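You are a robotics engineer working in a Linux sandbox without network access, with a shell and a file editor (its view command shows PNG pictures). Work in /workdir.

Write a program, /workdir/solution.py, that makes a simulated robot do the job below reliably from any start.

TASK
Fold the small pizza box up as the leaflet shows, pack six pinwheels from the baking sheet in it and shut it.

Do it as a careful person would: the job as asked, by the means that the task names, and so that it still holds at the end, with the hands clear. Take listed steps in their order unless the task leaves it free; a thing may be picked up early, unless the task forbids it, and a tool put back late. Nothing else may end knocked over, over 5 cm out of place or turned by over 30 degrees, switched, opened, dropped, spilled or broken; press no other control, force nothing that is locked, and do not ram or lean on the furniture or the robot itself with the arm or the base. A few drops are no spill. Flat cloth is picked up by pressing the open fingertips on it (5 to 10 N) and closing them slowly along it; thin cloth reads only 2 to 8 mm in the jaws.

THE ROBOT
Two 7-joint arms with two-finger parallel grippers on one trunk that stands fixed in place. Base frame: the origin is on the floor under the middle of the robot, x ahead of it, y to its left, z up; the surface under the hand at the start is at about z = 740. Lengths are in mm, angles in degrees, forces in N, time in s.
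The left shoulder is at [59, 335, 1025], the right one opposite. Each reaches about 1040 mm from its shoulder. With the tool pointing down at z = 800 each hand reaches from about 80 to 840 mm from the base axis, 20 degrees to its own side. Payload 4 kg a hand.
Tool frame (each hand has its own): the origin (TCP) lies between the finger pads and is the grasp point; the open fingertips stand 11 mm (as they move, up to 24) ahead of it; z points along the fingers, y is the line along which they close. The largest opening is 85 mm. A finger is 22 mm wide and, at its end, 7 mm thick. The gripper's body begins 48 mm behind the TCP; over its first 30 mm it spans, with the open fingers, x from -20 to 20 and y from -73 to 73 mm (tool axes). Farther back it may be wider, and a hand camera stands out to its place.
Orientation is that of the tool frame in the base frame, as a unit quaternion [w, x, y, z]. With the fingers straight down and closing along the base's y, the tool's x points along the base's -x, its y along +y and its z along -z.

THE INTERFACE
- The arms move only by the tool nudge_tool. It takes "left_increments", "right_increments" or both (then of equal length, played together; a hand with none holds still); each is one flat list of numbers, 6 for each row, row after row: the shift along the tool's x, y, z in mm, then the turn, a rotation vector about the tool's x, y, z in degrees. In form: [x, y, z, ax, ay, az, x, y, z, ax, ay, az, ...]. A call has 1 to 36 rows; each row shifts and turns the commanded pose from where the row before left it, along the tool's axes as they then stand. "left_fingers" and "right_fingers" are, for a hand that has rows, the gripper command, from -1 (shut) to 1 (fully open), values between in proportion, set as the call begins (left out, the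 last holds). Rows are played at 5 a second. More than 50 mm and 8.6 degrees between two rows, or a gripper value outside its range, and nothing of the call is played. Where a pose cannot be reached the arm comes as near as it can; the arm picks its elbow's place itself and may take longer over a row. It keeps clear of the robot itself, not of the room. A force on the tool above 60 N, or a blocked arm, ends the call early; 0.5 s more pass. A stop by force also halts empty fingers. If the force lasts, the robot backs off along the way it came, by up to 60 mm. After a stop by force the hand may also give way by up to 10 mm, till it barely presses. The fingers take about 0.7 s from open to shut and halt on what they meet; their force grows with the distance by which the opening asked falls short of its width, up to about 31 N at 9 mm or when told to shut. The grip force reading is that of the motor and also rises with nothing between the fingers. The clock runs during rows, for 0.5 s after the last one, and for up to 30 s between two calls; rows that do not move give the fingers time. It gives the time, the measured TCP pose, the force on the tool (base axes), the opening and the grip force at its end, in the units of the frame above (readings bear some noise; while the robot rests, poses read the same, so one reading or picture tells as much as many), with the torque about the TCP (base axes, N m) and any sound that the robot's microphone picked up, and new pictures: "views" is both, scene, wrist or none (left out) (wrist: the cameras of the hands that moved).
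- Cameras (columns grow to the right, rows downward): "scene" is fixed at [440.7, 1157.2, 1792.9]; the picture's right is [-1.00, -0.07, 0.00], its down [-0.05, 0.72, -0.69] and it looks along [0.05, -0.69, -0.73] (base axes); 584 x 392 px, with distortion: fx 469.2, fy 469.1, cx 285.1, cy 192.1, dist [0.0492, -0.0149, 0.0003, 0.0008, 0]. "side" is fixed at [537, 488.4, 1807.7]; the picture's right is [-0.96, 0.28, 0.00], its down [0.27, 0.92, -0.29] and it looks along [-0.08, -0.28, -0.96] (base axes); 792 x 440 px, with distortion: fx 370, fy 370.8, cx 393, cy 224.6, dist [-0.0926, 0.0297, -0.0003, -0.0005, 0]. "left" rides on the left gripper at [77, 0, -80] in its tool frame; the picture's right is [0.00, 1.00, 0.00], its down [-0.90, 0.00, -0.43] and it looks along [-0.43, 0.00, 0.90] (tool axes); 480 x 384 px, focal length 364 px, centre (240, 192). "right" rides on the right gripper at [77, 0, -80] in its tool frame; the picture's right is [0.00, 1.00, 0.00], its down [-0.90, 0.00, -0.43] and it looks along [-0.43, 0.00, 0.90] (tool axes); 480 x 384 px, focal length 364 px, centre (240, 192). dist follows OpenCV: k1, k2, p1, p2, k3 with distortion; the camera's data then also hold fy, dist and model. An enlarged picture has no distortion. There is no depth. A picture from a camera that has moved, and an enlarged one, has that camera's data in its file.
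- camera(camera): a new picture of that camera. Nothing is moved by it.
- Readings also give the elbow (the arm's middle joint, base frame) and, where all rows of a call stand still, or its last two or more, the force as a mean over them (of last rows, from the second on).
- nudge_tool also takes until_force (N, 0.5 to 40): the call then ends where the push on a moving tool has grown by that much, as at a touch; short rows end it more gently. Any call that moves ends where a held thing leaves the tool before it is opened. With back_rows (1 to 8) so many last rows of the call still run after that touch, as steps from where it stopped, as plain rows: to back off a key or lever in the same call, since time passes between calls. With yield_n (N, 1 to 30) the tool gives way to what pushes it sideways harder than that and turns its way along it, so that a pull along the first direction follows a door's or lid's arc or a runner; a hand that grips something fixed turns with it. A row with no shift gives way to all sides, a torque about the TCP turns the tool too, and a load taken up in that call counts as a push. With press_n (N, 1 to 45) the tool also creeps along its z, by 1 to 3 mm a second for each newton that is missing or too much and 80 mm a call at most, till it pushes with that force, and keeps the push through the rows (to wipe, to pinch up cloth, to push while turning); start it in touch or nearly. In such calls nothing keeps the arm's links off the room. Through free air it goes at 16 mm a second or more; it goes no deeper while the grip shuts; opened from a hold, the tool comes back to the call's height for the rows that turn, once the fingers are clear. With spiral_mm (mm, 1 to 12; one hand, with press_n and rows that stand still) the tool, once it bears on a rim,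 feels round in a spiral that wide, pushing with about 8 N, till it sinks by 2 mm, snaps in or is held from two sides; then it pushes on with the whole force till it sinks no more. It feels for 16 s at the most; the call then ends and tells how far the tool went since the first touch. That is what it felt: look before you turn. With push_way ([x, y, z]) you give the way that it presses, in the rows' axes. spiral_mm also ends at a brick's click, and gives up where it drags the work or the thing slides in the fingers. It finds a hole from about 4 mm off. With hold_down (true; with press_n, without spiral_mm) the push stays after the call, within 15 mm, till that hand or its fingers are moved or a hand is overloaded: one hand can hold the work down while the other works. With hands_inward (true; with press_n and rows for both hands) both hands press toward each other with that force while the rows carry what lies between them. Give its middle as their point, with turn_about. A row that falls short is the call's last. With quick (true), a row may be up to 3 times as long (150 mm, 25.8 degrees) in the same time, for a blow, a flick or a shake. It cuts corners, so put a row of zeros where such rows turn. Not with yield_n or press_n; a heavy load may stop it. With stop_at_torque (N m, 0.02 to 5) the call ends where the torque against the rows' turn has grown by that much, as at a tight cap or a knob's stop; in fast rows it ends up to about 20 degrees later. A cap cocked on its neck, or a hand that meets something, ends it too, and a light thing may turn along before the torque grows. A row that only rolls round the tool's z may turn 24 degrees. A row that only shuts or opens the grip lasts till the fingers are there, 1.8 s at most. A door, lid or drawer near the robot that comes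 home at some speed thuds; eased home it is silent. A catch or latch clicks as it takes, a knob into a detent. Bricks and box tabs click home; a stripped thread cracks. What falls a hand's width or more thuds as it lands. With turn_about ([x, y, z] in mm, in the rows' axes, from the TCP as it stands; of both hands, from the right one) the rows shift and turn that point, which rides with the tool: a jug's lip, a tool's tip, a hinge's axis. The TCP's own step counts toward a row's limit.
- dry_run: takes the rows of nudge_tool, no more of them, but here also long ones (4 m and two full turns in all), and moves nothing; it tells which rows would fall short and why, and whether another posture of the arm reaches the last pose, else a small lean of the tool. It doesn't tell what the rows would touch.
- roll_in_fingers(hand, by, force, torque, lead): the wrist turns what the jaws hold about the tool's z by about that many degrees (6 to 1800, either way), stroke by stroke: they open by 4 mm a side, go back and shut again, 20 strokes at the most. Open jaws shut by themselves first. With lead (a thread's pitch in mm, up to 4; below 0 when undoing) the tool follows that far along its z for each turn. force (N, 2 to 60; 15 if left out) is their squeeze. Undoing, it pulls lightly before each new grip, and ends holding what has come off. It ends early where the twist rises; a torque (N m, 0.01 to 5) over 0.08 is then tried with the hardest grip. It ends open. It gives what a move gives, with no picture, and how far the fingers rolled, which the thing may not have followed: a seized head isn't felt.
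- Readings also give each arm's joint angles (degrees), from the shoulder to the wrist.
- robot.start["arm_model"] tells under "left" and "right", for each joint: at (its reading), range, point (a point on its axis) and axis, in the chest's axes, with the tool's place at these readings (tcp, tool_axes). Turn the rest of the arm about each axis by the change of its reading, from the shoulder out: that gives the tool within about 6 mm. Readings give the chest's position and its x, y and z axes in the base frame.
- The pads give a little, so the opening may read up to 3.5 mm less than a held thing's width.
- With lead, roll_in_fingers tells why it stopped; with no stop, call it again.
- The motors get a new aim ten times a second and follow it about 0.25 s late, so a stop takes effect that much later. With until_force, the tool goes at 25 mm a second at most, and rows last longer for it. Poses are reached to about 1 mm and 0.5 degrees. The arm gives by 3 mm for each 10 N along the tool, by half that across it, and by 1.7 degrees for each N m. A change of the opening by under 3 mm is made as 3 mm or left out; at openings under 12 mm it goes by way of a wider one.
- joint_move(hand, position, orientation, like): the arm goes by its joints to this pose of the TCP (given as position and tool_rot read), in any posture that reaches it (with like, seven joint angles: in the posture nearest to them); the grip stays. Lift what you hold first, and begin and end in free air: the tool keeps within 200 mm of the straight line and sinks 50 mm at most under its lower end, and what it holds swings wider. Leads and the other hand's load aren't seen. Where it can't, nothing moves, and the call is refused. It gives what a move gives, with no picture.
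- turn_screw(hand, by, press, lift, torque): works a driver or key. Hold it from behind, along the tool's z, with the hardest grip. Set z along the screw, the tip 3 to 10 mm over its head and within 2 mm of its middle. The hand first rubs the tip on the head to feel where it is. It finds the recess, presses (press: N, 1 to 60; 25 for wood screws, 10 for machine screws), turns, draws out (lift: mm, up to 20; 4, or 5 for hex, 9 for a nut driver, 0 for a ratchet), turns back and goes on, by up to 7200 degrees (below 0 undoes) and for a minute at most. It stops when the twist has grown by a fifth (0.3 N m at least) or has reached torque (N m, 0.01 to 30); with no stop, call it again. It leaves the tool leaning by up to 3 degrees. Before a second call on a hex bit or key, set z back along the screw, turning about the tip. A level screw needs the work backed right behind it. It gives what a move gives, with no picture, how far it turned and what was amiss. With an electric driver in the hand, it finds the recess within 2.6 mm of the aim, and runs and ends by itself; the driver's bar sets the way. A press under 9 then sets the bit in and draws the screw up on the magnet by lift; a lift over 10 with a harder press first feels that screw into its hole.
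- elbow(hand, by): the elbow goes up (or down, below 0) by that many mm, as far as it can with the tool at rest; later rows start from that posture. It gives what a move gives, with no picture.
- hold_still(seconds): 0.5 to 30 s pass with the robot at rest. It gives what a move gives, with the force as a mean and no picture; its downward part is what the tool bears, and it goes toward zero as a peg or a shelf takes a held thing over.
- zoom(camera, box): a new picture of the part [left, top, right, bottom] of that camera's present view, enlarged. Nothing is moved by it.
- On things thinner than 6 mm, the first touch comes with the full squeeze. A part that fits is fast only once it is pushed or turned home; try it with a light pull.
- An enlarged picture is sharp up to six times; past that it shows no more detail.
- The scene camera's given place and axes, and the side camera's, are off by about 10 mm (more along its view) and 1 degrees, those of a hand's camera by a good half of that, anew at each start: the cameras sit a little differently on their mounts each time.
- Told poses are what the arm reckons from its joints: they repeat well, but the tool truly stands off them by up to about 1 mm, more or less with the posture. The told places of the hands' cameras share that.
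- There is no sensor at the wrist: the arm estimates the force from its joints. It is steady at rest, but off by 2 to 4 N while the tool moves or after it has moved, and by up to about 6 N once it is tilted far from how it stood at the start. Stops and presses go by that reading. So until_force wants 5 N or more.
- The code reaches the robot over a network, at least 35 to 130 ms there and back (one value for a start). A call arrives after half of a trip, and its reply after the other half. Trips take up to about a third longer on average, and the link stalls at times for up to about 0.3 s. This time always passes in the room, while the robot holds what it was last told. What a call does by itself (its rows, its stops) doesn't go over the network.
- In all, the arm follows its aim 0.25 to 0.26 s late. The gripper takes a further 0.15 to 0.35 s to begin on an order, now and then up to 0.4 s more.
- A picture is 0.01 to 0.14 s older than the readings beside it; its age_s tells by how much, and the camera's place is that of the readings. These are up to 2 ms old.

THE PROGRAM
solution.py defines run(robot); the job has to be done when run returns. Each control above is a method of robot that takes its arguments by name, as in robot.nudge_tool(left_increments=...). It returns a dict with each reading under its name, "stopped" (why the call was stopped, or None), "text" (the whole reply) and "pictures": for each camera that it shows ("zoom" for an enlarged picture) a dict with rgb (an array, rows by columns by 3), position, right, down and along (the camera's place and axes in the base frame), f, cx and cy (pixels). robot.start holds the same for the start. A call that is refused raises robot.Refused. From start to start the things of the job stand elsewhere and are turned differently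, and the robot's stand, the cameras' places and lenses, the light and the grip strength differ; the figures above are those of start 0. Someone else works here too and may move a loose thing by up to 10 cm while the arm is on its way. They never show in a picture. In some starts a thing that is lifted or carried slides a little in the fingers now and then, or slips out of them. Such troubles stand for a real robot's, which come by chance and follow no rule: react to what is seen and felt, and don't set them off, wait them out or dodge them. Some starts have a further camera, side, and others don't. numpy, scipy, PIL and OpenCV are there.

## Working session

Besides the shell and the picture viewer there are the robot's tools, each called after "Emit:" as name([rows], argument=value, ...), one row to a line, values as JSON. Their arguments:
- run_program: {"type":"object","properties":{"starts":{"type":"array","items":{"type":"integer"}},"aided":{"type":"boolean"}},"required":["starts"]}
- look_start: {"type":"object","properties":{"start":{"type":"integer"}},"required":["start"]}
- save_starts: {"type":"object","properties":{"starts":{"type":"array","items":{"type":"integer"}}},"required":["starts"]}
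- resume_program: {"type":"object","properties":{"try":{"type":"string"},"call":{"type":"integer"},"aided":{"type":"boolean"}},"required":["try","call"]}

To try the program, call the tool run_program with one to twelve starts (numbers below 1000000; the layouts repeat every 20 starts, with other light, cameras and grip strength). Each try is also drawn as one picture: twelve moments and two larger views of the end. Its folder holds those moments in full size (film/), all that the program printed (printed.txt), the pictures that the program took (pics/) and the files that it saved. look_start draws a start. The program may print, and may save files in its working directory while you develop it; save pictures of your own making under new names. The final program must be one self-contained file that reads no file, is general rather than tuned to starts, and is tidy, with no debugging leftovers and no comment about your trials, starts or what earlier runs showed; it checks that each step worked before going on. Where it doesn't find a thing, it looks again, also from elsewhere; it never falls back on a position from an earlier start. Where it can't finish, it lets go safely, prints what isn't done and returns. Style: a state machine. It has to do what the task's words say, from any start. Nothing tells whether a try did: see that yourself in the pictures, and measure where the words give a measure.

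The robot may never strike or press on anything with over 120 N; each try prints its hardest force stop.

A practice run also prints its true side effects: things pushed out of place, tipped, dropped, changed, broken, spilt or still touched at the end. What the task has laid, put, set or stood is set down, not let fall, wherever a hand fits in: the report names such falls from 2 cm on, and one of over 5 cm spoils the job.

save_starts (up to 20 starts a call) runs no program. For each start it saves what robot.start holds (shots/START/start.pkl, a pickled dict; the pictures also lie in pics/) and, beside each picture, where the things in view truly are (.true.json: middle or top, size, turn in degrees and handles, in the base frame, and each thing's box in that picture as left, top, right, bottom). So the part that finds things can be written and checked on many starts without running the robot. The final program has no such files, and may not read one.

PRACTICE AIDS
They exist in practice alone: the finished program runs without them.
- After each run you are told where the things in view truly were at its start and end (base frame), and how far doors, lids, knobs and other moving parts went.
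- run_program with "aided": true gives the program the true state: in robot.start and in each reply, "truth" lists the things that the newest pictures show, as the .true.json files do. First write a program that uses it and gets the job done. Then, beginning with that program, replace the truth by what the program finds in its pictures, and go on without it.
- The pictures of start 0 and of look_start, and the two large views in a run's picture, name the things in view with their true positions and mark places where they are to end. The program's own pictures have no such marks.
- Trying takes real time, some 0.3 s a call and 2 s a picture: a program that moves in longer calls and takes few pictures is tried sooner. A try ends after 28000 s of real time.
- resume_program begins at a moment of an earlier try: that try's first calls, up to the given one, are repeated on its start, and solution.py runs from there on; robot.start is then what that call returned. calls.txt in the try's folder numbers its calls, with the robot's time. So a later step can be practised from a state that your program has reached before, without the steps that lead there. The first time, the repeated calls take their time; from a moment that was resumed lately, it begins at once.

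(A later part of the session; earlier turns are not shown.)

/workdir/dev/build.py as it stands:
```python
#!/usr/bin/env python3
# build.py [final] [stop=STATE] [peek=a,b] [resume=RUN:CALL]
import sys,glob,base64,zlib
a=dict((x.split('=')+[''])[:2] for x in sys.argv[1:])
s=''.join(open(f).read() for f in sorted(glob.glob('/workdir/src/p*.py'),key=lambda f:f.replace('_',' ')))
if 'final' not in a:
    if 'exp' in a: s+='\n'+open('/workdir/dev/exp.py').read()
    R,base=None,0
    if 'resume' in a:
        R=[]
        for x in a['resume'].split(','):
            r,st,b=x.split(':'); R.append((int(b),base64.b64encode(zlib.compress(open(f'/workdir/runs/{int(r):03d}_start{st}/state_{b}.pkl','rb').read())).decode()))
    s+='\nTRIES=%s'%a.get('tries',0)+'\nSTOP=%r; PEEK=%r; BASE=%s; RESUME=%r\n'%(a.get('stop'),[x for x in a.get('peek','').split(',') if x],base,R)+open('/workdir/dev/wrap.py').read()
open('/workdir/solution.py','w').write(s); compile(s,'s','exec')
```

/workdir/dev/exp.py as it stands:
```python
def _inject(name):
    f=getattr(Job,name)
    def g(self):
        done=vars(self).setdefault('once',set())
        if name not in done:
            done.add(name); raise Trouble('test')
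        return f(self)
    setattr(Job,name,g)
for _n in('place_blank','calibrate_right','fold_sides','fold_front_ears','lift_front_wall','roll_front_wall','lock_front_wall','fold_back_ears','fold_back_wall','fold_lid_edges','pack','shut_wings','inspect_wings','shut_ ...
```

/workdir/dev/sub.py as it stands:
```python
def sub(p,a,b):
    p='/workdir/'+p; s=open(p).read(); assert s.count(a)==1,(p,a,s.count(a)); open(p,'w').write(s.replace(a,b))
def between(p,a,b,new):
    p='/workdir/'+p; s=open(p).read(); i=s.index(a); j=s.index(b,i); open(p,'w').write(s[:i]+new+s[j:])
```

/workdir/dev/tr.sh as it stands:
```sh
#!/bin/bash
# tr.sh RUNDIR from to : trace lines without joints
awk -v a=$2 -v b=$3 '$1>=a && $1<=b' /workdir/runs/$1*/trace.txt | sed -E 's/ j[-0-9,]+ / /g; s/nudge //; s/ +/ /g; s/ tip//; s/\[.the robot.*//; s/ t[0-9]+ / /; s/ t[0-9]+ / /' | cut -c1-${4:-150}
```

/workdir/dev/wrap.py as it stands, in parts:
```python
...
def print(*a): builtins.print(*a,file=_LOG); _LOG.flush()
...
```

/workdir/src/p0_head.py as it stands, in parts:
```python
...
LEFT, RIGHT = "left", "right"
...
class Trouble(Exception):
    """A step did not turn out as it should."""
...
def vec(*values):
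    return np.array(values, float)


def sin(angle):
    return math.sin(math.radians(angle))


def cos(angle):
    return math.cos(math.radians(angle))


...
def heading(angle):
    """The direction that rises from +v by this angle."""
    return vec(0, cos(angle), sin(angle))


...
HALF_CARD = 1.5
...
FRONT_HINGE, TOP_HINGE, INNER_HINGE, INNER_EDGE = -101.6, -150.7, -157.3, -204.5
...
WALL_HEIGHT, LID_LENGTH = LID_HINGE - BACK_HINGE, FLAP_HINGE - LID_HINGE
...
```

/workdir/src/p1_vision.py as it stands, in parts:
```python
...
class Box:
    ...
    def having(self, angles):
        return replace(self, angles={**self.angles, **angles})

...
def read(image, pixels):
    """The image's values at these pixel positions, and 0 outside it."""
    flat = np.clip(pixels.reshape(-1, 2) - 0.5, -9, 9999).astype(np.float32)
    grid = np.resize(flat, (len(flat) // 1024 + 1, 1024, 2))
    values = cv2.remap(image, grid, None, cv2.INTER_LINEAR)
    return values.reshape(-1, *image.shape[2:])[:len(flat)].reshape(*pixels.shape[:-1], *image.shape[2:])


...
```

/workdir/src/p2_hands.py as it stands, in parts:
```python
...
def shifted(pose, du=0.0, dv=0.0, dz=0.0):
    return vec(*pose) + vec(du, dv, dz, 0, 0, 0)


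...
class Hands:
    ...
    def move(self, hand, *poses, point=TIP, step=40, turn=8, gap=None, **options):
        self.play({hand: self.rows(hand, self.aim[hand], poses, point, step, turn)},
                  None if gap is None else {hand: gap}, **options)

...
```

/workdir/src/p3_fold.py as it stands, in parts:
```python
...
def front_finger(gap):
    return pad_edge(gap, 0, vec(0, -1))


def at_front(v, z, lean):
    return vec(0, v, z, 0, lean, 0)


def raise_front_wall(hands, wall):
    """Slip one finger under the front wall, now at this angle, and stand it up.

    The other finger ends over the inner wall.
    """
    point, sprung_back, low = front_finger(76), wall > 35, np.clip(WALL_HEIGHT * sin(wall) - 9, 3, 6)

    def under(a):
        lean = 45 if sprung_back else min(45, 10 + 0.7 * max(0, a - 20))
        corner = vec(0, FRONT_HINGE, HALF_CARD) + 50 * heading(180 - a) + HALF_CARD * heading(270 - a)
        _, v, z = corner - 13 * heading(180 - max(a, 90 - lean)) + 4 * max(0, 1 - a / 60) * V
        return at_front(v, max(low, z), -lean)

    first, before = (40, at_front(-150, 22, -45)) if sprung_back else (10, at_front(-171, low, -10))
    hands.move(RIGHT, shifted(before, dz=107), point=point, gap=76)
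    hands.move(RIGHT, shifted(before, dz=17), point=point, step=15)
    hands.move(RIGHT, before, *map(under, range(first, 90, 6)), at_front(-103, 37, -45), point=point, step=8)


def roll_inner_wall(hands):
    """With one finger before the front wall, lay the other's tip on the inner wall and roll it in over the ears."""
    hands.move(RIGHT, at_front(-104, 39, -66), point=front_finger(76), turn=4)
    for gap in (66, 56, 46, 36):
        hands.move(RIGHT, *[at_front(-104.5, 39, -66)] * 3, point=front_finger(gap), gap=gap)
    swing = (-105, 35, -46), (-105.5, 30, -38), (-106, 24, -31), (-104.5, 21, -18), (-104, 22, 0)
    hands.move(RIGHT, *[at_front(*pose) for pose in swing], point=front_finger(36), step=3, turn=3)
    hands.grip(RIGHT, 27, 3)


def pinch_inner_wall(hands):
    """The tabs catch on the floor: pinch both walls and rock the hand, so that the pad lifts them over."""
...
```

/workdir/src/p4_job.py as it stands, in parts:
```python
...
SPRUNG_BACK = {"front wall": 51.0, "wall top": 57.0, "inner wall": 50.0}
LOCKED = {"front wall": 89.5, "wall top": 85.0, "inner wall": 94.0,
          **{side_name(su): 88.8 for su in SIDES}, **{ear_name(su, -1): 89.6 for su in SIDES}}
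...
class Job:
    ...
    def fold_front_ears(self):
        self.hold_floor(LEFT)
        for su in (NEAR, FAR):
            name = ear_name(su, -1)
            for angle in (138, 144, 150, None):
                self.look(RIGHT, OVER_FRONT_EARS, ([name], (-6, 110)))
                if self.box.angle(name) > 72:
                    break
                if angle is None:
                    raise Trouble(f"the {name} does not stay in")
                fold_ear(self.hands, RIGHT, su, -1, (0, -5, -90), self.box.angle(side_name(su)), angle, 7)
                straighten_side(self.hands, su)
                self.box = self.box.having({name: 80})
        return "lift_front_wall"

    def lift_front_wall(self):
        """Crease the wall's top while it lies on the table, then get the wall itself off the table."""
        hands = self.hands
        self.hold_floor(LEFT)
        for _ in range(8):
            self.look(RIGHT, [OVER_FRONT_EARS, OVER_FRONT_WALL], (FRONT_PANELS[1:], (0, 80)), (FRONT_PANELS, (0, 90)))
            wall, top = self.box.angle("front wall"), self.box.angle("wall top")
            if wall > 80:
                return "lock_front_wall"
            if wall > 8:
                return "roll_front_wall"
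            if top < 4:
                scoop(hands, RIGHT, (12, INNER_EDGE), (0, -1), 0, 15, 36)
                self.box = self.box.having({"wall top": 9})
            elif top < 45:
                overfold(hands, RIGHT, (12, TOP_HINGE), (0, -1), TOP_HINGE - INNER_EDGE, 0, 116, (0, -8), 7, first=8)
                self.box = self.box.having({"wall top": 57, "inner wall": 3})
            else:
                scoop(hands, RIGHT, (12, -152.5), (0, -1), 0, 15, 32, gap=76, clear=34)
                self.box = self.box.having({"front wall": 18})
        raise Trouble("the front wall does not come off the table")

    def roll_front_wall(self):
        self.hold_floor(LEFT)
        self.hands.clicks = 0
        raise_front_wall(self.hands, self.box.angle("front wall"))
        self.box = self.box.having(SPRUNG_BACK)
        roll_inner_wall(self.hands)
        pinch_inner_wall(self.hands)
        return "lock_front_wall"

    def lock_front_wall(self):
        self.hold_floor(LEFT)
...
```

Emit:
run_program(starts=[53,57], aided=true)

```text
start 53: the program ran to its end; ended at 994 s after 416 calls; force stops 0; side effects: none; picture: runs/081_start53/film.png
truly, at the start (base frame, mm): small pizza box middle [397.0, 183.0, 741.0], turned -15.0 degrees; pinwheel middle [413.0, -204.0, 755.0], turned -120.0 degrees; small pizza box inside top [398.0, 184.0, 743.0], turned -15.0 degrees; pinwheel middle [347.0, -159.0, 755.0], turned 35.0 degrees; pinwheel middle [480.0, -249.0, 755.0], turned 101.0 degrees; pinwheel middle [391.0, -95.0, 755.0], turned 154.0 degrees; pinwheel middle [457.0, -139.0, 755.0], turned 47.0 degrees; pinwheel middle [523.0, -184.0, 755.0], turned 157.0 degrees; baking sheet middle [435.0, -172.0, 744.0], turned 56.0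 degrees; small pizza box right side middle [515.0, 152.0, 741.0], turned to 0.0 degrees (shut 90.0, open 0.0); small pizza box right front ear middle [482.0, 29.0, 741.0], turned to -0.0 degrees (shut 90.0, open 0.0); small pizza box front wall middle [365.0, 60.0, 741.0], turned to -0.0 degrees (shut 90.0, open 0.0); small pizza box wall top middle [358.0, 34.0, 741.0], turned to -0.0 degrees (shut 90.0, open 0.0); small pizza box inner wall middle [351.0, 7.0, 741.0], turned to 0.0 degrees (shut 90.0, open 0.0); small pizza box right back ear middle [546.0, 274.0, 741.0], turned to 0.0 degrees (shut 90.0, open 0.0); small pizza box back wall middle [429.0, 305.0, 741.0], turned to -0.0 degrees (shut 90.0, open 0.0)
truly, at the end (base frame, mm): small pizza box middle [447.0, 190.0, 741.0], turned -5.0 degrees; pinwheel middle [413.0, -204.0, 755.0], turned -120.0 degrees; small pizza box inside top [447.0, 192.0, 743.0], turned -5.0 degrees; pinwheel middle [347.0, -159.0, 755.0], turned 35.0 degrees; pinwheel middle [480.0, -249.0, 755.0], turned 101.0 degrees; pinwheel middle [391.0, -95.0, 755.0], turned 154.0 degrees; pinwheel middle [457.0, -139.0, 755.0], turned 47.0 degrees; pinwheel middle [523.0, -184.0, 755.0], turned 157.0 degrees; small pizza box wall top middle [439.0, 92.0, 791.0], turned to 78.7 degrees (shut 90.0, open 0.0); small pizza box inner wall middle [439.0, 96.0, 768.0], turned to 100.3 degrees (shut 90.0, open 0.0); small pizza box front wall middle [439.0, 89.0, 766.0], turned to 89.5 degrees (shut 90.0, open 0.0); small pizza box right side middle [544.0, 183.0, 766.0], turned to 88.6 degrees (shut 90.0, open 0.0); small pizza box right front ear middle [507.0, 87.0, 767.0], turned to 89.6 degrees (shut 90.0, open 0.0); small pizza box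 left front ear middle [372.0, 98.0, 767.0], turned to 89.6 degrees (shut 90.0, open 0.0); small pizza box right back ear middle [554.0, 308.0, 766.0], turned to -0.8 degrees (shut 90.0, open 0.0); small pizza box left side middle [350.0, 198.0, 766.0], turned to 88.6 degrees (shut 90.0, open 0.0)
truly, parts that move: small pizza box right side turns from 90 (shut) to 0 (open) degrees: 0 at the start, 0 to 140.1 on the way, 88.6 at the end; small pizza box right front ear turns from 90 (shut) to 0 (open) degrees: -0 at the start, -11.6 to 133.8 on the way, 89.6 at the end; small pizza box front wall turns from 90 (shut) to 0 (open) degrees: -0 at the start, -0.1 to 90.6 on the way, 89.5 at the end; small pizza box wall top turns from 90 (shut) to 0 (open) degrees: -0 at the start, -0 to 97.2 on the way, 78.7 at the end; small pizza box inner wall turns from 90 (shut) to 0 (open) degrees: 0 at the start, -0.1 to 108.2 on the way, 100.3 at the end; small pizza box right back ear turns from 90 (shut) to 0 (open) degrees: 0 at the start, -11.6 to 0 on the way, -0.8 at the end; small pizza box back wall turns from 90 (shut) to 0 (open) degrees: -0 at the start, -0 to 0.1 on the way, 0 at the end; small pizza box left front ear turns from 90 (shut) to 0 (open) degrees: -0 at the start, -19.8 to 131.8 on the way, 89.6 at the end

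start 57: the program ran to its end; ended at 1071 s after 462 calls; force stops 1, the hardest at 65 N; side effects: none; picture: runs/081_start57/film.png
truly, at the start (base frame, mm): small pizza box middle [401.0, 255.0, 741.0], turned 2.0 degrees; pinwheel middle [447.0, -149.0, 755.0], turned 122.0 degrees; small pizza box inside top [401.0, 256.0, 743.0], turned 2.0 degrees; pinwheel middle [307.0, -38.0, 755.0], turned 175.0 degrees; pinwheel middle [369.0, -132.0, 755.0], turned -98.0 degrees; pinwheel middle [464.0, -73.0, 755.0], turned 179.0 degrees; pinwheel middle [291.0, -114.0, 755.0], turned 57.0 degrees; pinwheel middle [386.0, -55.0, 755.0], turned 68.0 degrees; small pizza box right side middle [522.0, 258.0, 741.0], turned to 0.0 degrees (shut 90.0, open 0.0); small pizza box right front ear middle [526.0, 131.0, 741.0], turned to -0.0 degrees (shut 90.0, open 0.0); pizza box leaflet middle [712.0, 305.0, 873.0], turned -101.0 degrees; small pizza box front wall middle [405.0, 128.0, 741.0], turned to -0.0 degrees (shut 90.0, open 0.0); small pizza box right back ear middle [518.0, 384.0, 741.0], turned to 0.0 degrees (shut 90.0, open 0.0); small pizza box wall top middle [406.0, 100.0, 741.0], turned to -0.0 degrees (shut 90.0, open 0.0); small pizza box back wall middle [397.0, 381.0, 741.0], turned to -0.0 degrees (shut 90.0, open 0.0); small pizza box inner wall middle [407.0, 73.0, 741.0], turned to 0.0 degrees (shut 90.0, open 0.0)
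truly, at the end (base frame, mm): small pizza box middle [403.0, 245.0, 742.0], turned -5.0 degrees; pinwheel middle [447.0, -149.0, 755.0], turned 122.0 degrees; small pizza box inside top [403.0, 247.0, 743.0], turned -5.0 degrees; pinwheel middle [307.0, -38.0, 755.0], turned 175.0 degrees; pinwheel middle [369.0, -132.0, 755.0], turned -98.0 degrees; pinwheel middle [464.0, -73.0, 755.0], turned 179.0 degrees; pinwheel middle [291.0, -114.0, 755.0], turned 57.0 degrees; pinwheel middle [386.0, -55.0, 755.0], turned 68.0 degrees; small pizza box inner wall middle [392.0, 111.0, 814.0], turned to 6.4 degrees (shut 90.0, open 0.0); small pizza box wall top middle [392.0, 119.0, 788.0], turned to 5.4 degrees (shut 90.0, open 0.0); small pizza box right front ear middle [473.0, 140.0, 775.0], turned to 88.2 degrees (shut 90.0, open 0.0); small pizza box left front ear middle [317.0, 153.0, 775.0], turned to 87.7 degrees (shut 90.0, open 0.0); small pizza box front wall middle [393.0, 132.0, 763.0], turned to 61.6 degrees (shut 90.0, open 0.0); small pizza box right side middle [509.0, 236.0, 764.0], turned to 67.4 degrees (shut 90.0, open 0.0); small pizza box right back ear middle [520.0, 361.0, 764.0], turned to -0.7 degrees (shut 90.0, open 0.0); small pizza box left side middle [298.0, 254.0, 764.0], turned to 68.4 degrees (shut 90.0, open 0.0)
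truly, parts that move: small pizza box right side turns from 90 (shut) to 0 (open) degrees: 0 at the start, 0 to 141.2 on the way, 67.4 at the end; small pizza box right front ear turns from 90 (shut) to 0 (open) degrees: -0 at the start, -13.9 to 156.7 on the way, 88.2 at the end; small pizza box front wall turns from 90 (shut) to 0 (open) degrees: -0 at the start, -0 to 116.2 on the way, 61.6 at the end; small pizza box right back ear turns from 90 (shut) to 0 (open) degrees: 0 at the start, -13.9 to 0 on the way, -0.7 at the end; small pizza box wall top turns from 90 (shut) to 0 (open) degrees: -0 at the start, -43.1 to 94.9 on the way, 5.4 at the end; small pizza box back wall turns from 90 (shut) to 0 (open) degrees: -0 at the start, -0 to -0 on the way, -0 at the end; small pizza box inner wall turns from 90 (shut) to 0 (open) degrees: 0 at the start, -5.2 to 34.3 on the way, 6.4 at the end; small pizza box left front ear turns from 90 (shut) to 0 (open) degrees: -0 at the start, -20.3 to 155.9 on the way, 87.7 at the end
```

```bash
cd /workdir; for s in 53 57; do echo "#### $s"; cut -c1-150 runs/081_start$s/log.txt | grep -n -A200 "== lift_front_wall" | head -75; done
```

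```text
#### 53
34:== lift_front_wall call 197 t435 real510
35-lift_front_wall: test
36- v32 c209 l 0.86 0.43 442.2 185.4 -2.3 d(0 -3 -0) NBE=5/-8
37:== lift_front_wall call 209 t474 real547
38- v34 c220 r 0.91 0.40 444.8 185.2 -2.7 d(2 -3 -1) FW=0/0 WT=2/? NBE=5/-8
39- v36 c235 r 0.92 0.41 446.0 185.8 -3.1 d(2 -2 -0) FW=1/-0 WT=7/? NBE=5/-8
40- v38 c248 r 0.89 0.46 446.9 186.4 -3.3 d(2 -2 -0) FW=2/1 WT=55/? NBE=5/-8
41- v40 c263 r 0.86 0.48 447.9 187.2 -3.5 d(3 -2 -1) FW=19/19 WT=56/? NBE=5/-8
42-== roll_front_wall call 263 t594 real742
43-roll_front_wall: test
44- v42 c275 l 0.86 0.42 443.6 186.7 -3.3 d(-0 -2 -0) NBE=10/-8
45:== lift_front_wall call 275 t632 real781
46- v44 c286 r 0.88 0.46 446.1 187.2 -3.7 d(2 -2 -1) FW=19/19 WT=56/? NBE=10/-8
47-== roll_front_wall call 286 t652 real809
48-  stop 297 stopped in row 4 (right hand): the held thing left the tool; the commanded pose is now the measured one
49-== lock_front_wall call 303 t691 real873
50-lock_front_wall: test
51- v46 c315 l 0.90 0.44 444.7 187.2 -4.0 d(-0 -2 0) NBE=8/-8
52:== lift_front_wall call 315 t730 real912
53- v48 c326 r 0.60 0.68 447.5 226.8 -4.3 d(3 38 -0) FW=28/90 WT=68/78 IW=45/101 FFE=78/90
54- v50 c332 r 0.48 0.76 446.9 183.0 -4.3 d(1 -6 -0) FW=42/90 WT=68/78 IW=58/101 FFE=78/90
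55- v52 c338 r 0.51 1.79 454.1 247.0 -4.7 d(8 58 -1) FW=50/90 WT=46/78 IW=48/100 FFE=78/90
56-lift_front_wall: the box could not be made out
57- v54 c350 l 0.91 0.43 445.9 187.4 -4.5 d(-0 -3 -1) NBE=8/-8
58:== lift_front_wall call 350 t827 real1062
59- v56 c361 r 0.60 0.68 448.5 227.3 -4.7 d(2 37 -1) FW=28/90 WT=68/78 IW=46/100 FFE=78/90
60- v58 c367 r 0.46 0.64 461.7 223.5 -5.0 d(16 33 -1) FW=39/90 WT=77/79 IW=59/100 FS=99/89 FFE=78/90
61- v60 c373 r 0.48 1.35 455.1 248.5 -4.9 d(9 59 -1) FW=48/90 WT=47/79 IW=47/100 FFE=78/90
62-lift_front_wall: the box could not be made out
63- v62 c385 l 0.91 0.43 446.3 187.6 -4.6 d(0 -2 0) NBE=8/-8
64:== lift_front_wall call 385 t923 real1210
65- v64 c396 r 0.52 0.77 449.3 234.0 -4.9 d(3 44 0) FW=1/90 WT=59/79 IW=49/100 FFE=78/90
66- v66 c402 r 0.50 0.72 447.8 183.4 -4.7 d(1 -7 0) FW=42/90 WT=67/79 IW=57/100 FFE=78/90
67- v68 c408 r 0.47 1.55 449.0 182.0 -4.8 d(2 -8 0) FW=45/90 WT=66/79 IW=55/100 FFE=78/90
68-lift_front_wall: the box could not be made out
69-Not done: lift front wall and the steps after it.
70-end call 416 t994 real1341
#### 57
34:== lift_front_wall call 203 t433 real497
35-lift_front_wall: test
36- v32 c215 l 0.92 0.41 396.7 240.7 -2.5 d(-0 2 0)
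37:== lift_front_wall call 215 t471 real535
38- v34 c226 r 0.92 0.37 397.1 241.0 -2.5 d(0 2 1) FW=-1/0 WT=1/?
39- v36 c241 r 0.91 0.37 398.0 241.3 -2.7 d(0 2 0) FW=-1/0 WT=5/?
40- v38 c254 r 0.88 0.41 398.5 241.8 -2.9 d(1 3 0) FW=0/1 WT=58/?
41- v40 c269 r 0.91 0.40 399.1 242.4 -3.0 d(0 2 0) FW=16/17 WT=58/?
42-== roll_front_wall call 269 t588 real727
43-roll_front_wall: test
44- v42 c281 l 0.91 0.42 397.8 241.4 -3.1 d(-0 2 -0)
45:== lift_front_wall call 281 t627 real763
46- v44 c292 r 0.91 0.41 398.7 242.3 -3.1 d(-0 3 -0) FW=16/17 WT=59/?
47-== roll_front_wall call 292 t649 real792
48-  stop 299 stopped in row 3 (right hand): the held thing left the tool; the commanded pose is now the measured one
49-roll_front_wall: a pose was out of reach
50-letting go: the right hand did not get where it was sent
51- v46 c331 l 0.96 0.41 398.9 242.0 -3.8 d(-0 2 0)
52:== lift_front_wall call 331 t758 real962
53- v48 c342 r 0.50 1.19 399.8 249.4 -3.7 d(-0 9 0) FW=43/53 WT=44/12
54- v50 c348 r 0.58 0.52 400.4 243.2 -3.9 d(0 3 0) FW=55/53 WT=-6/12
55- v52 c354 r 0.68 0.85 402.2 242.8 -4.1 d(2 3 -0) FW=21/53 WT=22/12
56-== roll_front_wall call 354 t811 real1054
57-  stop 360 stopped in row 2 (right hand): the held thing left the tool; the commanded pose is now the measured one
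58-  stop 363 stopped in row 3 (right hand): the held thing left the tool; the commanded pose is now the measured one
59-  stop 365 stopped in row 8 (right hand): the held thing left the tool; the commanded pose is now the measured one
60-== lock_front_wall call 380 t868 real1161
61-lock_front_wall: test
62-letting go: the right hand did not get where it was sent
63- v54 c392 l 0.96 0.40 399.7 242.9 -4.3 d(-0 2 -0)
64:== lift_front_wall call 392 t904 real1196
65- v56 c403 r 0.60 0.91 402.0 243.7 -4.4 d(2 3 1) FW=52/62 WT=25/5
66-== roll_front_wall call 403 t924 real1231
67-roll_front_wall: the right hand did not get where it was sent
68-letting go: the right hand did not get where it was sent
69- v58 c422 l 0.95 0.40 400.7 242.9 -4.6 d(-0 2 0)
70:== lift_front_wall call 422 t987 real1314
71- v60 c433 r 0.63 0.80 402.8 243.5 -4.6 d(2 3 0) FW=48/62 WT=28/4
72-== roll_front_wall call 433 t1008 real1349
73-  stop 440 stopped in row 3 (right hand): the held thing left the tool; the commanded pose is now the measured one
74-  stop 454 stopped in row 1 (right hand): the force on the tool passed its limit at 65 N (the readings are from after the
75-roll_front_wall: stopped in row 1 (right hand): the force on the tool passed its limit at 65 N (the readings are from after the stop); the commanded p
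76-Not done: lift front wall and the steps after it.
77-end call 462 t1070 real1441
```

```bash
cd /workdir; cat dev/t2.sh; sed -n '292,312p' runs/081_start57/trace.txt | cut -c1-330; echo; grep -n "== roll_front\|== lock_front" runs/079_start37/log.txt runs/072_start37/log.txt
```

```text
#!/bin/bash
/workdir/dev/tr.sh $1 $2 $3 260 | sed -E 's/box [-0-9,]+ y[-0-9]+//; s/ (NS|NBE|FBE)=[-0-9]+//g' | cut -c1-${4:-110}
292 camer t649  box 399,239,741 y-3 t0 FS=84 NS=85 FFE=81 FW=17 NBE=-8 NFE=81 
293 nudge t654 r tip -0.6 -133.1 106.2 F 0 -1 1 g76.4 f0 e2 j21,48,-52,88,40,54,96  box 399,239,741 y-3 t0 FS=84 IW=8 WT=54 FW=17 NFE=81 FFE=81 
294 nudge t656 r tip -0.3 -133.5 15.8 F 1 -2 1 g76.4 f0 e3 j24,55,-45,93,47,43,91  box 399,239,741 y-3 t0 IW=8 WT=54 FW=17 FS=84 NFE=81 FFE=81 
295 nudge t660 r tip 0.5 -74.1 56.9 F -1 -9 6 g77.6 f3 e5 j17,51,-34,111,57,-10,85  box 399,240,741 y-3 t0 WT=-24 FW=82 FS=81 FFE=88 NFE=88 
296 nudge t662 r tip 0.4 -85.3 66.6 F -3 -6 5 g78.0 f4 e6 j12,60,-25,120,56,-44,101  box 399,240,741 y-3 t0 WT=-42 FW=77 FS=81 FFE=87 NFE=87 
297 nudge t663 r tip 0.5 -88.2 63.9 F 0 -6 4 g66.4 f2 e4 j12,61,-25,120,56,-46,102  box 399,240,741 y-3 t0 IW=5 WT=-6 FW=83 FS=81 FFE=88 NFE=88 
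298 nudge t664 r tip -0.3 -92.8 59.8 F -1 -4 4 g55.2 f6 e4 j11,61,-25,120,57,-46,102  box 399,240,741 y-3 t0 IW=4 WT=-11 FW=84 FS=81 NFE=88 FFE=88 
299 nudge t667 r tip 0.1 -96.7 58.0 F -1 -2 6 g48.4 f4 e4 j10,62,-24,120,57,-46,102  box 399,240,741 y-3 t0 IW=3 WT=-17 FW=82 FS=81 FFE=88 NFE=88 ['stopped in row 3 (right hand): the held thing left the tool; the commanded pose is now the measured one']
300 nudge t669 r tip 0.4 -93.1 59.3 F -1 -4 7 g47.2 f5 e1 j11,62,-25,120,57,-47,102  box 399,240,741 y-3 t0 WT=-24 FW=89 FS=81 FFE=89 NFE=89 
301 nudge t671 r tip 0.7 -95.8 57.6 F -2 -6 10 g38.4 f5 e3 j10,62,-24,120,57,-48,103  box 399,240,741 y-4 t0 WT=-35 FW=91 FS=81 FFE=93 NFE=93 
302 nudge t676 r tip 1.2 -86.2 31.3 F -1 -11 22 g43.2 f16 e11 j34,62,-48,70,46,67,93  box 399,240,741 y-4 t0 WT=35 IW=14 FW=92 FS=81 FFE=98 NFE=98 
303 nudge t678 r tip 1.2 -86.1 31.2 F -1 -11 22 g43.2 f15 e10 j34,62,-48,70,46,67,93  box 399,240,741 y-4 t0 WT=35 IW=14 FW=92 FS=81 FFE=98 NFE=98 
304 nudge t680 r tip 1.2 -93.7 21.9 F 0 0 16 g46.8 f13 e10 j42,67,-44,56,44,82,96  box 399,240,741 y-4 t0 WT=52 IW=20 FW=87 FFE=93 FS=81 NFE=92 
305 nudge t686 r tip 1.2 -94.2 21.7 F 0 -0 16 g46.8 f14 e9 j42,67,-44,57,44,82,96  box 399,240,741 y-4 t0 WT=53 IW=20 FW=86 FFE=92 FS=81 NFE=92 
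306 nudge t687 r tip 1.6 -88.9 19.4 F -1 -13 23 g48.0 f16 e11 j43,68,-44,55,44,82,97  box 399,240,741 y-4 t0 WT=49 IW=22 FW=92 FFE=99 FS=82 NFE=99 
307 nudge t688 r tip 1.8 -84.3 18.3 F 1 -8 20 g49.7 f16 e9 j40,66,-45,60,45,77,95  box 399,240,741 y-4 t0 WT=49 IW=18 FW=94 FS=81 FFE=123 NFE=121 
308 nudge t689 r tip 1.7 -82.3 19.0 F -0 -11 16 g49.7 f16 e8 j38,65,-46,64,45,72,94  box 399,240,741 y-4 t0 WT=47 IW=18 FW=94 FS=81 FFE=119 NFE=113 
309 nudge t690 r tip 1.7 -82.0 19.8 F -0 -11 17 g50.4 f17 e8 j36,63,-46,69,46,67,93  box 399,240,741 y-4 t0 WT=46 IW=17 FW=92 FS=81 FFE=99 NFE=101 
310 nudge t692 r tip 1.5 -82.8 21.3 F -1 -12 17 g50.8 f17 e8 j33,62,-47,74,46,61,92  box 400,240,741 y-4 t0 WT=46 IW=17 FW=88 FS=81 FFE=93 NFE=96 
311 nudge t699 r tip 1.7 -86.0 21.4 F 1 -4 3 g49.7 f13 e10 j33,62,-47,74,46,62,92  box 400,240,741 y-4 t0 WT=46 IW=18 FW=87 FFE=92 FS=81 NFE=94 
312 nudge t702 r tip 1.6 -86.7 9.6 F 3 -3 15 g54.0 f13 e9 j41,67,-44,59,44,77,96  box 400,240,741 y-4 t0 FW=91 WT=50 IW=31 FFE=98 FS=82 NFE=101 

runs/072_start37/log.txt:26:== roll_front_wall call 198 t396 real606
runs/072_start37/log.txt:27:== lock_front_wall call 214 t432 real672
```

```bash
cd /workdir; for d in runs/06[89]_* runs/07[0-9]_* runs/081_*; do grep "^== roll_front_wall" $d/log.txt | awk '{print $4}' | while read n; do echo -n "$(basename $d) c$n: "; awk -v n=$n '$1>n && $1<=n+4 && $2=="nudge"' $d/trace.txt | sed -E 's/.*tip ([-0-9. ]+) F ([-0-9 ]+) g([0-9.]+).*t[0-9]+ (.*)/\4/; s/(NS|FS|NBE|FBE|FFE|NFE)=[-0-9]+ ?//g' | tr '\n' '|' | cut -c1-140; echo; done; done 2>/dev/null | grep -v '^$' | cut -c1-150
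```

```text
068_start0 c207: IW=3 WT=55 FW=19 |IW=3 WT=55 FW=19 |IW=2 WT=48 FW=84 |IW=2 WT=48 FW=84 |
068_start15 c195: WT=57 FW=19 |WT=57 FW=19 |WT=53 FW=85 |WT=53 FW=84 |
068_start2 c204: IW=3 WT=54 FW=17 |IW=4 FW=9 WT=66 |IW=3 WT=53 FW=89 |IW=3 WT=53 FW=84 |
068_start6 c168: WT=60 FW=16 |FW=10 WT=60 |WT=55 FW=90 |WT=54 FW=88 |
069_start1 c185: WT=57 |WT=41 |WT=30 |WT=30 |
069_start1 c205: WT=30 |WT=30 |WT=28 |WT=28 |
069_start4 c189: IW=3 WT=55 FW=16 |IW=2 WT=56 FW=10 |IW=3 WT=57 FW=84 |IW=3 WT=56 FW=79 |
069_start4 c206: IW=4 WT=55 |IW=4 WT=55 FW=51 |FW=51 IW=4 |FW=51 IW=4 |
069_start5 c186: IW=5 WT=57 FW=17 |IW=5 FW=17 WT=57 |IW=5 WT=54 FW=86 |IW=5 WT=53 FW=85 |
069_start8 c238: WT=57 FW=18 |WT=57 FW=18 |WT=56 FW=83 |WT=55 FW=82 |
069_start9 c201: WT=58 FW=16 |WT=58 FW=16 |WT=58 FW=82 |WT=56 FW=81 |
071_start11 c210: IW=4 WT=57 FW=17 |IW=4 WT=57 FW=17 |IW=4 WT=55 FW=85 |IW=4 WT=55 FW=84 |
071_start3 c201: IW=6 WT=55 FW=19 |IW=6 WT=55 FW=19 |IW=6 WT=52 FW=85 |IW=6 WT=51 FW=84 |
072_start21 c201: IW=3 WT=56 FW=18 |IW=2 FW=11 WT=56 |IW=3 WT=54 FW=84 |IW=3 WT=54 FW=82 |
072_start30 c219: WT=57 FW=18 |WT=57 FW=18 |WT=56 FW=83 |WT=55 FW=83 |
072_start33 c192: WT=56 FW=18 |FW=11 WT=57 |WT=55 FW=88 |WT=54 FW=84 |
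072_start33 c217: WT=58 IW=53 |IW=53 WT=58 FW=52 |IW=53 FW=52 |IW=53 FW=52 |
072_start33 c232: WT=54 IW=54 |IW=54 WT=54 FW=52 |IW=54 FW=52 |IW=54 FW=52 |
072_start34 c222: WT=58 FW=16 |FW=9 WT=60 |WT=58 FW=89 |WT=58 FW=86 |
072_start36 c201: IW=4 WT=56 FW=17 |IW=4 WT=56 FW=17 |IW=4 WT=55 FW=82 |IW=4 WT=54 FW=83 |
072_start36 c227: IW=37 WT=58 |IW=37 WT=58 FW=52 |IW=37 FW=52 WT=58 |IW=37 FW=52 WT=58 |
072_start37 c198: WT=57 FW=16 |FW=10 WT=59 |WT=56 FW=88 |WT=55 FW=85 |
072_start38 c192: WT=57 FW=18 |WT=57 FW=18 |WT=55 FW=83 |WT=55 FW=83 |
072_start39 c198: IW=2 WT=56 FW=18 |IW=2 WT=56 FW=17 |WT=49 FW=84 |WT=49 FW=83 |
073_start36 c201: IW=4 WT=56 FW=17 |FW=10 IW=4 WT=58 |IW=4 WT=56 FW=86 |IW=4 WT=56 FW=80 |
073_start36 c230: IW=4 WT=56 FW=50 |IW=4 WT=56 FW=50 |IW=4 WT=55 FW=86 |IW=4 WT=55 FW=85 |
074_start36 c201: IW=4 WT=56 FW=17 |IW=4 WT=56 FW=17 |IW=2 WT=10 FW=86 |IW=2 WT=10 FW=86 |
075_start36 c201: IW=4 WT=56 FW=17 |IW=4 WT=56 FW=17 |IW=4 WT=54 FW=85 |IW=4 WT=52 FW=85 |
076_start36 c201: IW=4 WT=56 FW=17 |IW=4 WT=56 FW=17 |IW=4 WT=53 FW=85 |IW=4 WT=52 FW=84 |
077_start33 c192: WT=56 FW=18 |WT=56 FW=18 |WT=45 FW=86 |WT=45 FW=85 |
081_start53 c263: FW=19 |FW=19 |FW=19 |WT=55 FW=19 |
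081_start53 c286: WT=55 FW=19 |WT=55 FW=19 |WT=54 FW=82 |WT=53 FW=82 |
081_start57 c269: FW=17 |FW=17 |FW=17 |IW=8 WT=54 FW=17 |
081_start57 c292: IW=8 WT=54 FW=17 |IW=8 WT=54 FW=17 |WT=-24 FW=82 |WT=-42 FW=77 |
081_start57 c354: IW=16 WT=12 FW=53 |WT=24 IW=19 FW=46 |IW=16 WT=16 FW=85 |IW=16 WT=16 FW=84 |
081_start57 c403: IW=7 WT=5 FW=62 |IW=7 WT=5 FW=62 |IW=7 WT=5 FW=88 |IW=7 WT=5 FW=87 |
081_start57 c433: IW=5 WT=4 FW=62 |IW=5 WT=4 FW=62 |IW=5 WT=4 FW=85 |IW=5 WT=4 FW=85 |
```

```bash
cd /workdir; cat > /tmp/k.py <<'EOF'
exec(open('/workdir/src/p0_head.py').read())
def path(wall,depth=13,l0=10,rate=0.7,a0=20,low=None):
    low=np.clip(WALL_HEIGHT*sin(wall)-9,3,6) if low is None else low
    P=[(-171,low,10,wall)]
    for a in range(10,90,6):
        lean=min(45,l0+rate*max(0,a-a0))
        corner=vec(0,FRONT_HINGE,HALF_CARD)+50*heading(180-a)+HALF_CARD*heading(270-a)
        _,v,z=corner-depth*heading(180-max(a,90-lean))+4*max(0,1-a/60)*V
        P.append((v,max(low,z),lean,a))
    P.append((-103,37,45,90))
    return P
def edge(fw,wt,iw):
    p=vec(0,FRONT_HINGE,HALF_CARD)+49.1*heading(180-fw)+6.6*heading(180-fw-wt)+47.2*heading(180-fw-wt-iw)
    return p[1:]
def fwangle(v,z,lean,wall):
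    # smallest FW angle at which the wall clears the finger (pad face and tip)
    for a in np.arange(wall,120,0.5):
        d=heading(180-a)[1:]; n=heading(270-a)[1:]; h=vec(FRONT_HINGE,HALF_CARD)+HALF_CARD*n
        up=vec(-sin(lean),cos(lean)); lat=vec(cos(lean),sin(lean))
        pts=[h+s*d for s in np.arange(0,51,1)]
        if all((p-vec(v,z))@lat>-0.2 or (p-vec(v,z))@up<0 for p in pts): return a
for wall,wt,iw in((17,54,8),(19,57,4)):
  print(wall,wt,iw)
  for v,z,lean,a in path(wall):
    f=fwangle(v,z,lean,wall); e=edge(f,wt,iw)-vec(v,z)
    print('a%d v%.0f z%.0f lean%.0f FW%.0f  lateral %.0f depth %.0f  IW vs axis %.0f'%(a,v,z,lean,f,e@vec(cos(lean),sin(lean))-38,e@vec(-sin(lean),cos(lean)),f+wt+iw-90+lean))
EOF
python3 /tmp/k.py
```

```text
17 54 8
a17 v-171 z5 lean10 FW17  lateral -16 depth 60  IW vs axis -1
a10 v-146 z5 lean10 FW23  lateral -33 depth 69  IW vs axis 5
a16 v-145 z5 lean10 FW24  lateral -31 depth 70  IW vs axis 6
a22 v-143 z6 lean11 FW27  lateral -28 depth 71  IW vs axis 10
a28 v-141 z11 lean16 FW32  lateral -20 depth 67  IW vs axis 19
a34 v-138 z16 lean20 FW36  lateral -11 depth 63  IW vs axis 28
a40 v-134 z21 lean24 FW42  lateral -4 depth 57  IW vs axis 38
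a46 v-130 z25 lean28 FW47  lateral 2 depth 50  IW vs axis 47
a52 v-126 z29 lean32 FW52  lateral 8 depth 43  IW vs axis 57
a58 v-122 z32 lean37 FW58  lateral 13 depth 34  IW vs axis 67
a64 v-119 z34 lean41 FW64  lateral 19 depth 24  IW vs axis 77
a70 v-116 z36 lean45 FW70  lateral 22 depth 14  IW vs axis 87
a76 v-112 z37 lean45 FW76  lateral 23 depth 8  IW vs axis 93
a82 v-108 z38 lean45 FW82  lateral 24 depth 1  IW vs axis 99
a88 v-104 z38 lean45 FW88  lateral 23 depth -5  IW vs axis 105
a90 v-103 z37 lean45 FW90  lateral 24 depth -5  IW vs axis 106
19 57 4
a19 v-171 z6 lean10 FW19  lateral -14 depth 61  IW vs axis 0
a10 v-146 z6 lean10 FW24  lateral -33 depth 69  IW vs axis 4
a16 v-145 z6 lean10 FW25  lateral -31 depth 70  IW vs axis 6
a22 v-143 z6 lean11 FW27  lateral -28 depth 71  IW vs axis 9
a28 v-141 z11 lean16 FW32  lateral -20 depth 67  IW vs axis 18
a34 v-138 z16 lean20 FW36  lateral -12 depth 63  IW vs axis 27
a40 v-134 z21 lean24 FW42  lateral -5 depth 57  IW vs axis 36
a46 v-130 z25 lean28 FW47  lateral 2 depth 51  IW vs axis 46
a52 v-126 z29 lean32 FW52  lateral 8 depth 43  IW vs axis 56
a58 v-122 z32 lean37 FW58  lateral 13 depth 35  IW vs axis 66
a64 v-119 z34 lean41 FW64  lateral 19 depth 25  IW vs axis 76
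a70 v-116 z36 lean45 FW70  lateral 22 depth 15  IW vs axis 86
a76 v-112 z37 lean45 FW76  lateral 23 depth 8  IW vs axis 92
a82 v-108 z38 lean45 FW82  lateral 24 depth 2  IW vs axis 98
a88 v-104 z38 lean45 FW88  lateral 24 depth -5  IW vs axis 104
a90 v-103 z37 lean45 FW90  lateral 24 depth -5  IW vs axis 106
```

```bash
cd /workdir; cat >> /tmp/k.py <<'EOF'
print('----')
def path2(wall,lean,ins,low):
    P=[]
    for a in range(int(wall)-4,90,6):
        corner=vec(0,FRONT_HINGE,HALF_CARD)+50*heading(180-a)+HALF_CARD*heading(270-a)
        _,v,z=corner-ins*heading(180-max(a,90-lean))
        P.append((v,max(low,z),lean,a))
    return P
for lean,ins in((45,13),(45,11),(50,12),(55,12)):
  worst=(0,)
  for wall in(13,17,21):
    for wt,iw in((52,2),(54,8),(60,6)):
      for dv in(-3,0,3):
        for v,z,l,a in path2(wall,lean,ins,7*sin(lean)+1.5):
            f=fwangle(v+dv,z,l,wall); e=edge(f,wt,iw)-vec(v+dv,z)
            d=e@vec(-sin(l),cos(l))
            if d>worst[0]: worst=(d,e@vec(cos(l),sin(l))-38,wall,wt,iw,dv,a,f)
  print(lean,ins,np.round(worst,0))
for v,z,l,a in path2(17,45,12,6.5):
    f=fwangle(v,z,l,17); e=edge(f,56,4)-vec(v,z)
    print('a%d v%.0f z%.0f FW%.0f lateral %.0f depth %.0f'%(a,v,z,f,e@vec(cos(l),sin(l))-38,e@vec(-sin(l),cos(l))))
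EOF
python3 /tmp/k.py | sed -n '/----/,$p'; ls runs/081_start57/ runs/081_start57/film | head -50
```

```text
----
45 13 [63. -9. 21. 52.  2.  3. 17. 21.]
45 11 [ 61. -11.  13.  52.   2.   3.  15.  19.]
50 12 [60. -7. 13. 52.  2.  3. 15. 19.]
55 12 [57. -4. 13. 52.  2.  3. 15. 18.]
a13 v-142 z6 FW17 lateral -8 depth 57
a19 v-141 z8 FW19 lateral -7 depth 57
a25 v-139 z13 FW25 lateral -2 depth 53
a31 v-137 z17 FW31 lateral 2 depth 49
a37 v-134 z22 FW37 lateral 6 depth 45
a43 v-131 z26 FW43 lateral 9 depth 40
a49 v-128 z29 FW49 lateral 12 depth 35
a55 v-125 z32 FW55 lateral 16 depth 29
a61 v-121 z34 FW61 lateral 19 depth 24
a67 v-118 z36 FW67 lateral 21 depth 18
a73 v-114 z37 FW73 lateral 22 depth 11
a79 v-110 z39 FW79 lateral 23 depth 5
a85 v-106 z39 FW85 lateral 23 depth -1
runs/081_start57/:
calls.txt
film
film.png
log.txt
pics
printed.txt
solution.py
state_0.pkl
state_156.pkl
state_168.pkl
state_20.pkl
state_203.pkl
state_215.pkl
state_269.pkl
state_281.pkl
state_292.pkl
state_31.pkl
state_331.pkl
state_354.pkl
state_380.pkl
state_392.pkl
state_403.pkl
state_422.pkl
state_433.pkl
state_61.pkl
state_73.pkl
state_83.pkl
state_94.pkl
trace.txt
views.pkl

runs/081_start57/film:
00_0s.png
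01_46s.png
02_86s.png
03_113s.png
04_176s.png
05_253s.png
06_351s.png
07_496s.png
08_686s.png
09_806s.png
10_948s.png
11_1071s.png
```

```bash
cd /workdir; cat > /tmp/e.py <<'EOF'
exec(open('/workdir/dev/sub.py').read())
p='src/p3_fold.py'
between(p,'def raise_front_wall(hands, wall):','def roll_inner_wall','''def raise_front_wall(hands, wall):
    """Slip one finger under the front wall, now at this angle, and stand it up.

    The hand leans far back, which keeps the inner wall's edge off its palm; the other finger ends over that edge.
    """
    point, lean, first = front_finger(76), 50, round(0.8 * wall)

    def under(a):
        corner = vec(0, FRONT_HINGE, HALF_CARD) + 50 * heading(180 - a) + HALF_CARD * heading(270 - a)
        _, v, z = corner - 11 * heading(180 - max(a, 90 - lean))
        return at_front(v, max(7, z), -lean)

    before = shifted(under(first), dv=-18)
    hands.move(RIGHT, shifted(before, dv=-16, dz=107), point=point, gap=76)
    hands.move(RIGHT, shifted(before, dv=-3, dz=17), point=point, step=15)
    hands.move(RIGHT, before, *map(under, range(first, 90, 6)), at_front(-103, 37, -lean), point=point, step=8)


''')
p='src/p4_job.py'
sub(p,'''            if wall > 8:
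                return "roll_front_wall"
''','''            if wall > 12 and top < 35:
                raise Trouble("the top of the front wall has unfolded")
            if wall > 12:
                return "roll_front_wall"
''')
sub(p,'''        pinch_inner_wall(self.hands)
        return "lock_front_wall"
''','''        pinch_inner_wall(self.hands)
        self.box = self.box.having(LOCKED)
        return "lock_front_wall"
''')
sub(p,'''                return "lift_front_wall"
            self.box = self.box.having(LOCKED)
            press_tabs''','''                self.box = self.box.having(SPRUNG_BACK)
                return "lift_front_wall"
            press_tabs''')
EOF
python3 /tmp/e.py; grep -n -B3 -A22 "def lift_front_wall" src/p4_job.py | head -40
sed -i "s/^for _n in.*/for _n in('lock_front_wall','fold_back_ears','fold_back_wall','fold_lid_edges','pack','shut_wings','inspect_wings','shut_flap'): _inject(_n)/" dev/exp.py
python3 dev/build.py exp tries=6 resume=81:57:292
```

```text
237-                self.box = self.box.having({name: 80})
238-        return "lift_front_wall"
239-
240:    def lift_front_wall(self):
241-        """Crease the wall's top while it lies on the table, then get the wall itself off the table."""
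242-        hands = self.hands
243-        self.hold_floor(LEFT)
244-        for _ in range(8):
245-            self.look(RIGHT, [OVER_FRONT_EARS, OVER_FRONT_WALL], (FRONT_PANELS[1:], (0, 80)), (FRONT_PANELS, (0, 90)))
246-            wall, top = self.box.angle("front wall"), self.box.angle("wall top")
247-            if wall > 80:
248-                return "lock_front_wall"
249-            if wall > 12 and top < 35:
250-                raise Trouble("the top of the front wall has unfolded")
251-            if wall > 12:
252-                return "roll_front_wall"
253-            if top < 4:
254-                scoop(hands, RIGHT, (12, INNER_EDGE), (0, -1), 0, 15, 36)
255-                self.box = self.box.having({"wall top": 9})
256-            elif top < 45:
257-                overfold(hands, RIGHT, (12, TOP_HINGE), (0, -1), TOP_HINGE - INNER_EDGE, 0, 116, (0, -8), 7, first=8)
258-                self.box = self.box.having({"wall top": 57, "inner wall": 3})
259-            else:
260-                scoop(hands, RIGHT, (12, -152.5), (0, -1), 0, 15, 32, gap=76, clear=34)
261-                self.box = self.box.having({"front wall": 18})
262-        raise Trouble("the front wall does not come off the table")
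```

Emit:
resume_program(try="081_start57", call=292, aided=true)

```text
start 57: the program ran to its end; ended at 1567 s after 491 calls; force stops 0; side effects: none; picture: runs/082_start57/film.png
truly, at the start (base frame, mm): small pizza box middle [401.0, 255.0, 741.0], turned 2.0 degrees; pinwheel middle [447.0, -149.0, 755.0], turned 122.0 degrees; small pizza box inside top [401.0, 256.0, 743.0], turned 2.0 degrees; pinwheel middle [307.0, -38.0, 755.0], turned 175.0 degrees; pinwheel middle [369.0, -132.0, 755.0], turned -98.0 degrees; pinwheel middle [464.0, -73.0, 755.0], turned 179.0 degrees; pinwheel middle [291.0, -114.0, 755.0], turned 57.0 degrees; pinwheel middle [386.0, -55.0, 755.0], turned 68.0 degrees; small pizza box right side middle [522.0, 258.0, 741.0], turned to 0.0 degrees (shut 90.0, open 0.0); small pizza box right front ear middle [526.0, 131.0, 741.0], turned to -0.0 degrees (shut 90.0, open 0.0); pizza box leaflet middle [712.0, 305.0, 873.0], turned -101.0 degrees; small pizza box front wall middle [405.0, 128.0, 741.0], turned to -0.0 degrees (shut 90.0, open 0.0); small pizza box right back ear middle [518.0, 384.0, 741.0], turned to 0.0 degrees (shut 90.0, open 0.0); small pizza box wall top middle [406.0, 100.0, 741.0], turned to -0.0 degrees (shut 90.0, open 0.0); small pizza box back wall middle [397.0, 381.0, 741.0], turned to -0.0 degrees (shut 90.0, open 0.0); small pizza box inner wall middle [407.0, 73.0, 741.0], turned to 0.0 degrees (shut 90.0, open 0.0)
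truly, at the end (base frame, mm): small pizza box middle [394.0, 139.0, 741.0], turned -3.0 degrees; pinwheel middle [448.0, 176.0, 754.0], turned 68.0 degrees; small pizza box inside top [394.0, 141.0, 743.0], turned -3.0 degrees; pinwheel middle [393.0, 179.0, 754.0], turned 176.0 degrees; pinwheel middle [340.0, 183.0, 754.0], turned 179.0 degrees; pinwheel middle [445.0, 107.0, 754.0], turned 58.0 degrees; pinwheel middle [390.0, 110.0, 754.0], turned -98.0 degrees; pinwheel middle [335.0, 113.0, 754.0], turned 123.0 degrees; baking sheet middle [377.0, -93.0, 744.0], turned 78.0 degrees; small pizza box wall top middle [388.0, 41.0, 791.0], turned to 88.0 degrees (shut 90.0, open 0.0); small pizza box front wall middle [388.0, 38.0, 766.0], turned to 89.4 degrees (shut 90.0, open 0.0); small pizza box inner wall middle [388.0, 45.0, 767.0], turned to 91.1 degrees (shut 90.0, open 0.0); small pizza box left front ear middle [321.0, 45.0, 766.0], turned to 89.6 degrees (shut 90.0, open 0.0); small pizza box lid flap middle [389.0, 48.0, 764.0], turned to 88.2 degrees (shut 90.0, open 0.0); small pizza box right front ear middle [456.0, 37.0, 766.0], turned to 89.6 degrees (shut 90.0, open 0.0); small pizza box back wall middle [400.0, 241.0, 766.0], turned to 89.9 degrees (shut 90.0, open 0.0)
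truly, parts that move: small pizza box right side turns from 90 (shut) to 0 (open) degrees: 0 at the start, 0 to 141.2 on the way, 89.2 at the end; small pizza box right front ear turns from 90 (shut) to 0 (open) degrees: -0 at the start, -13.9 to 137.5 on the way, 89.6 at the end; small pizza box front wall turns from 90 (shut) to 0 (open) degrees: -0 at the start, -0 to 90.6 on the way, 89.4 at the end; small pizza box right back ear turns from 90 (shut) to 0 (open) degrees: 0 at the start, -13.9 to 149.4 on the way, 89.6 at the end; small pizza box wall top turns from 90 (shut) to 0 (open) degrees: -0 at the start, -0 to 98.4 on the way, 88 at the end; small pizza box back wall turns from 90 (shut) to 0 (open) degrees: -0 at the start, -0 to 90.5 on the way, 89.9 at the end; small pizza box inner wall turns from 90 (shut) to 0 (open) degrees: 0 at the start, -0.4 to 107.8 on the way, 91.1 at the end; small pizza box left front ear turns from 90 (shut) to 0 (open) degrees: -0 at the start, -20.3 to 138.1 on the way, 89.6 at the end
```

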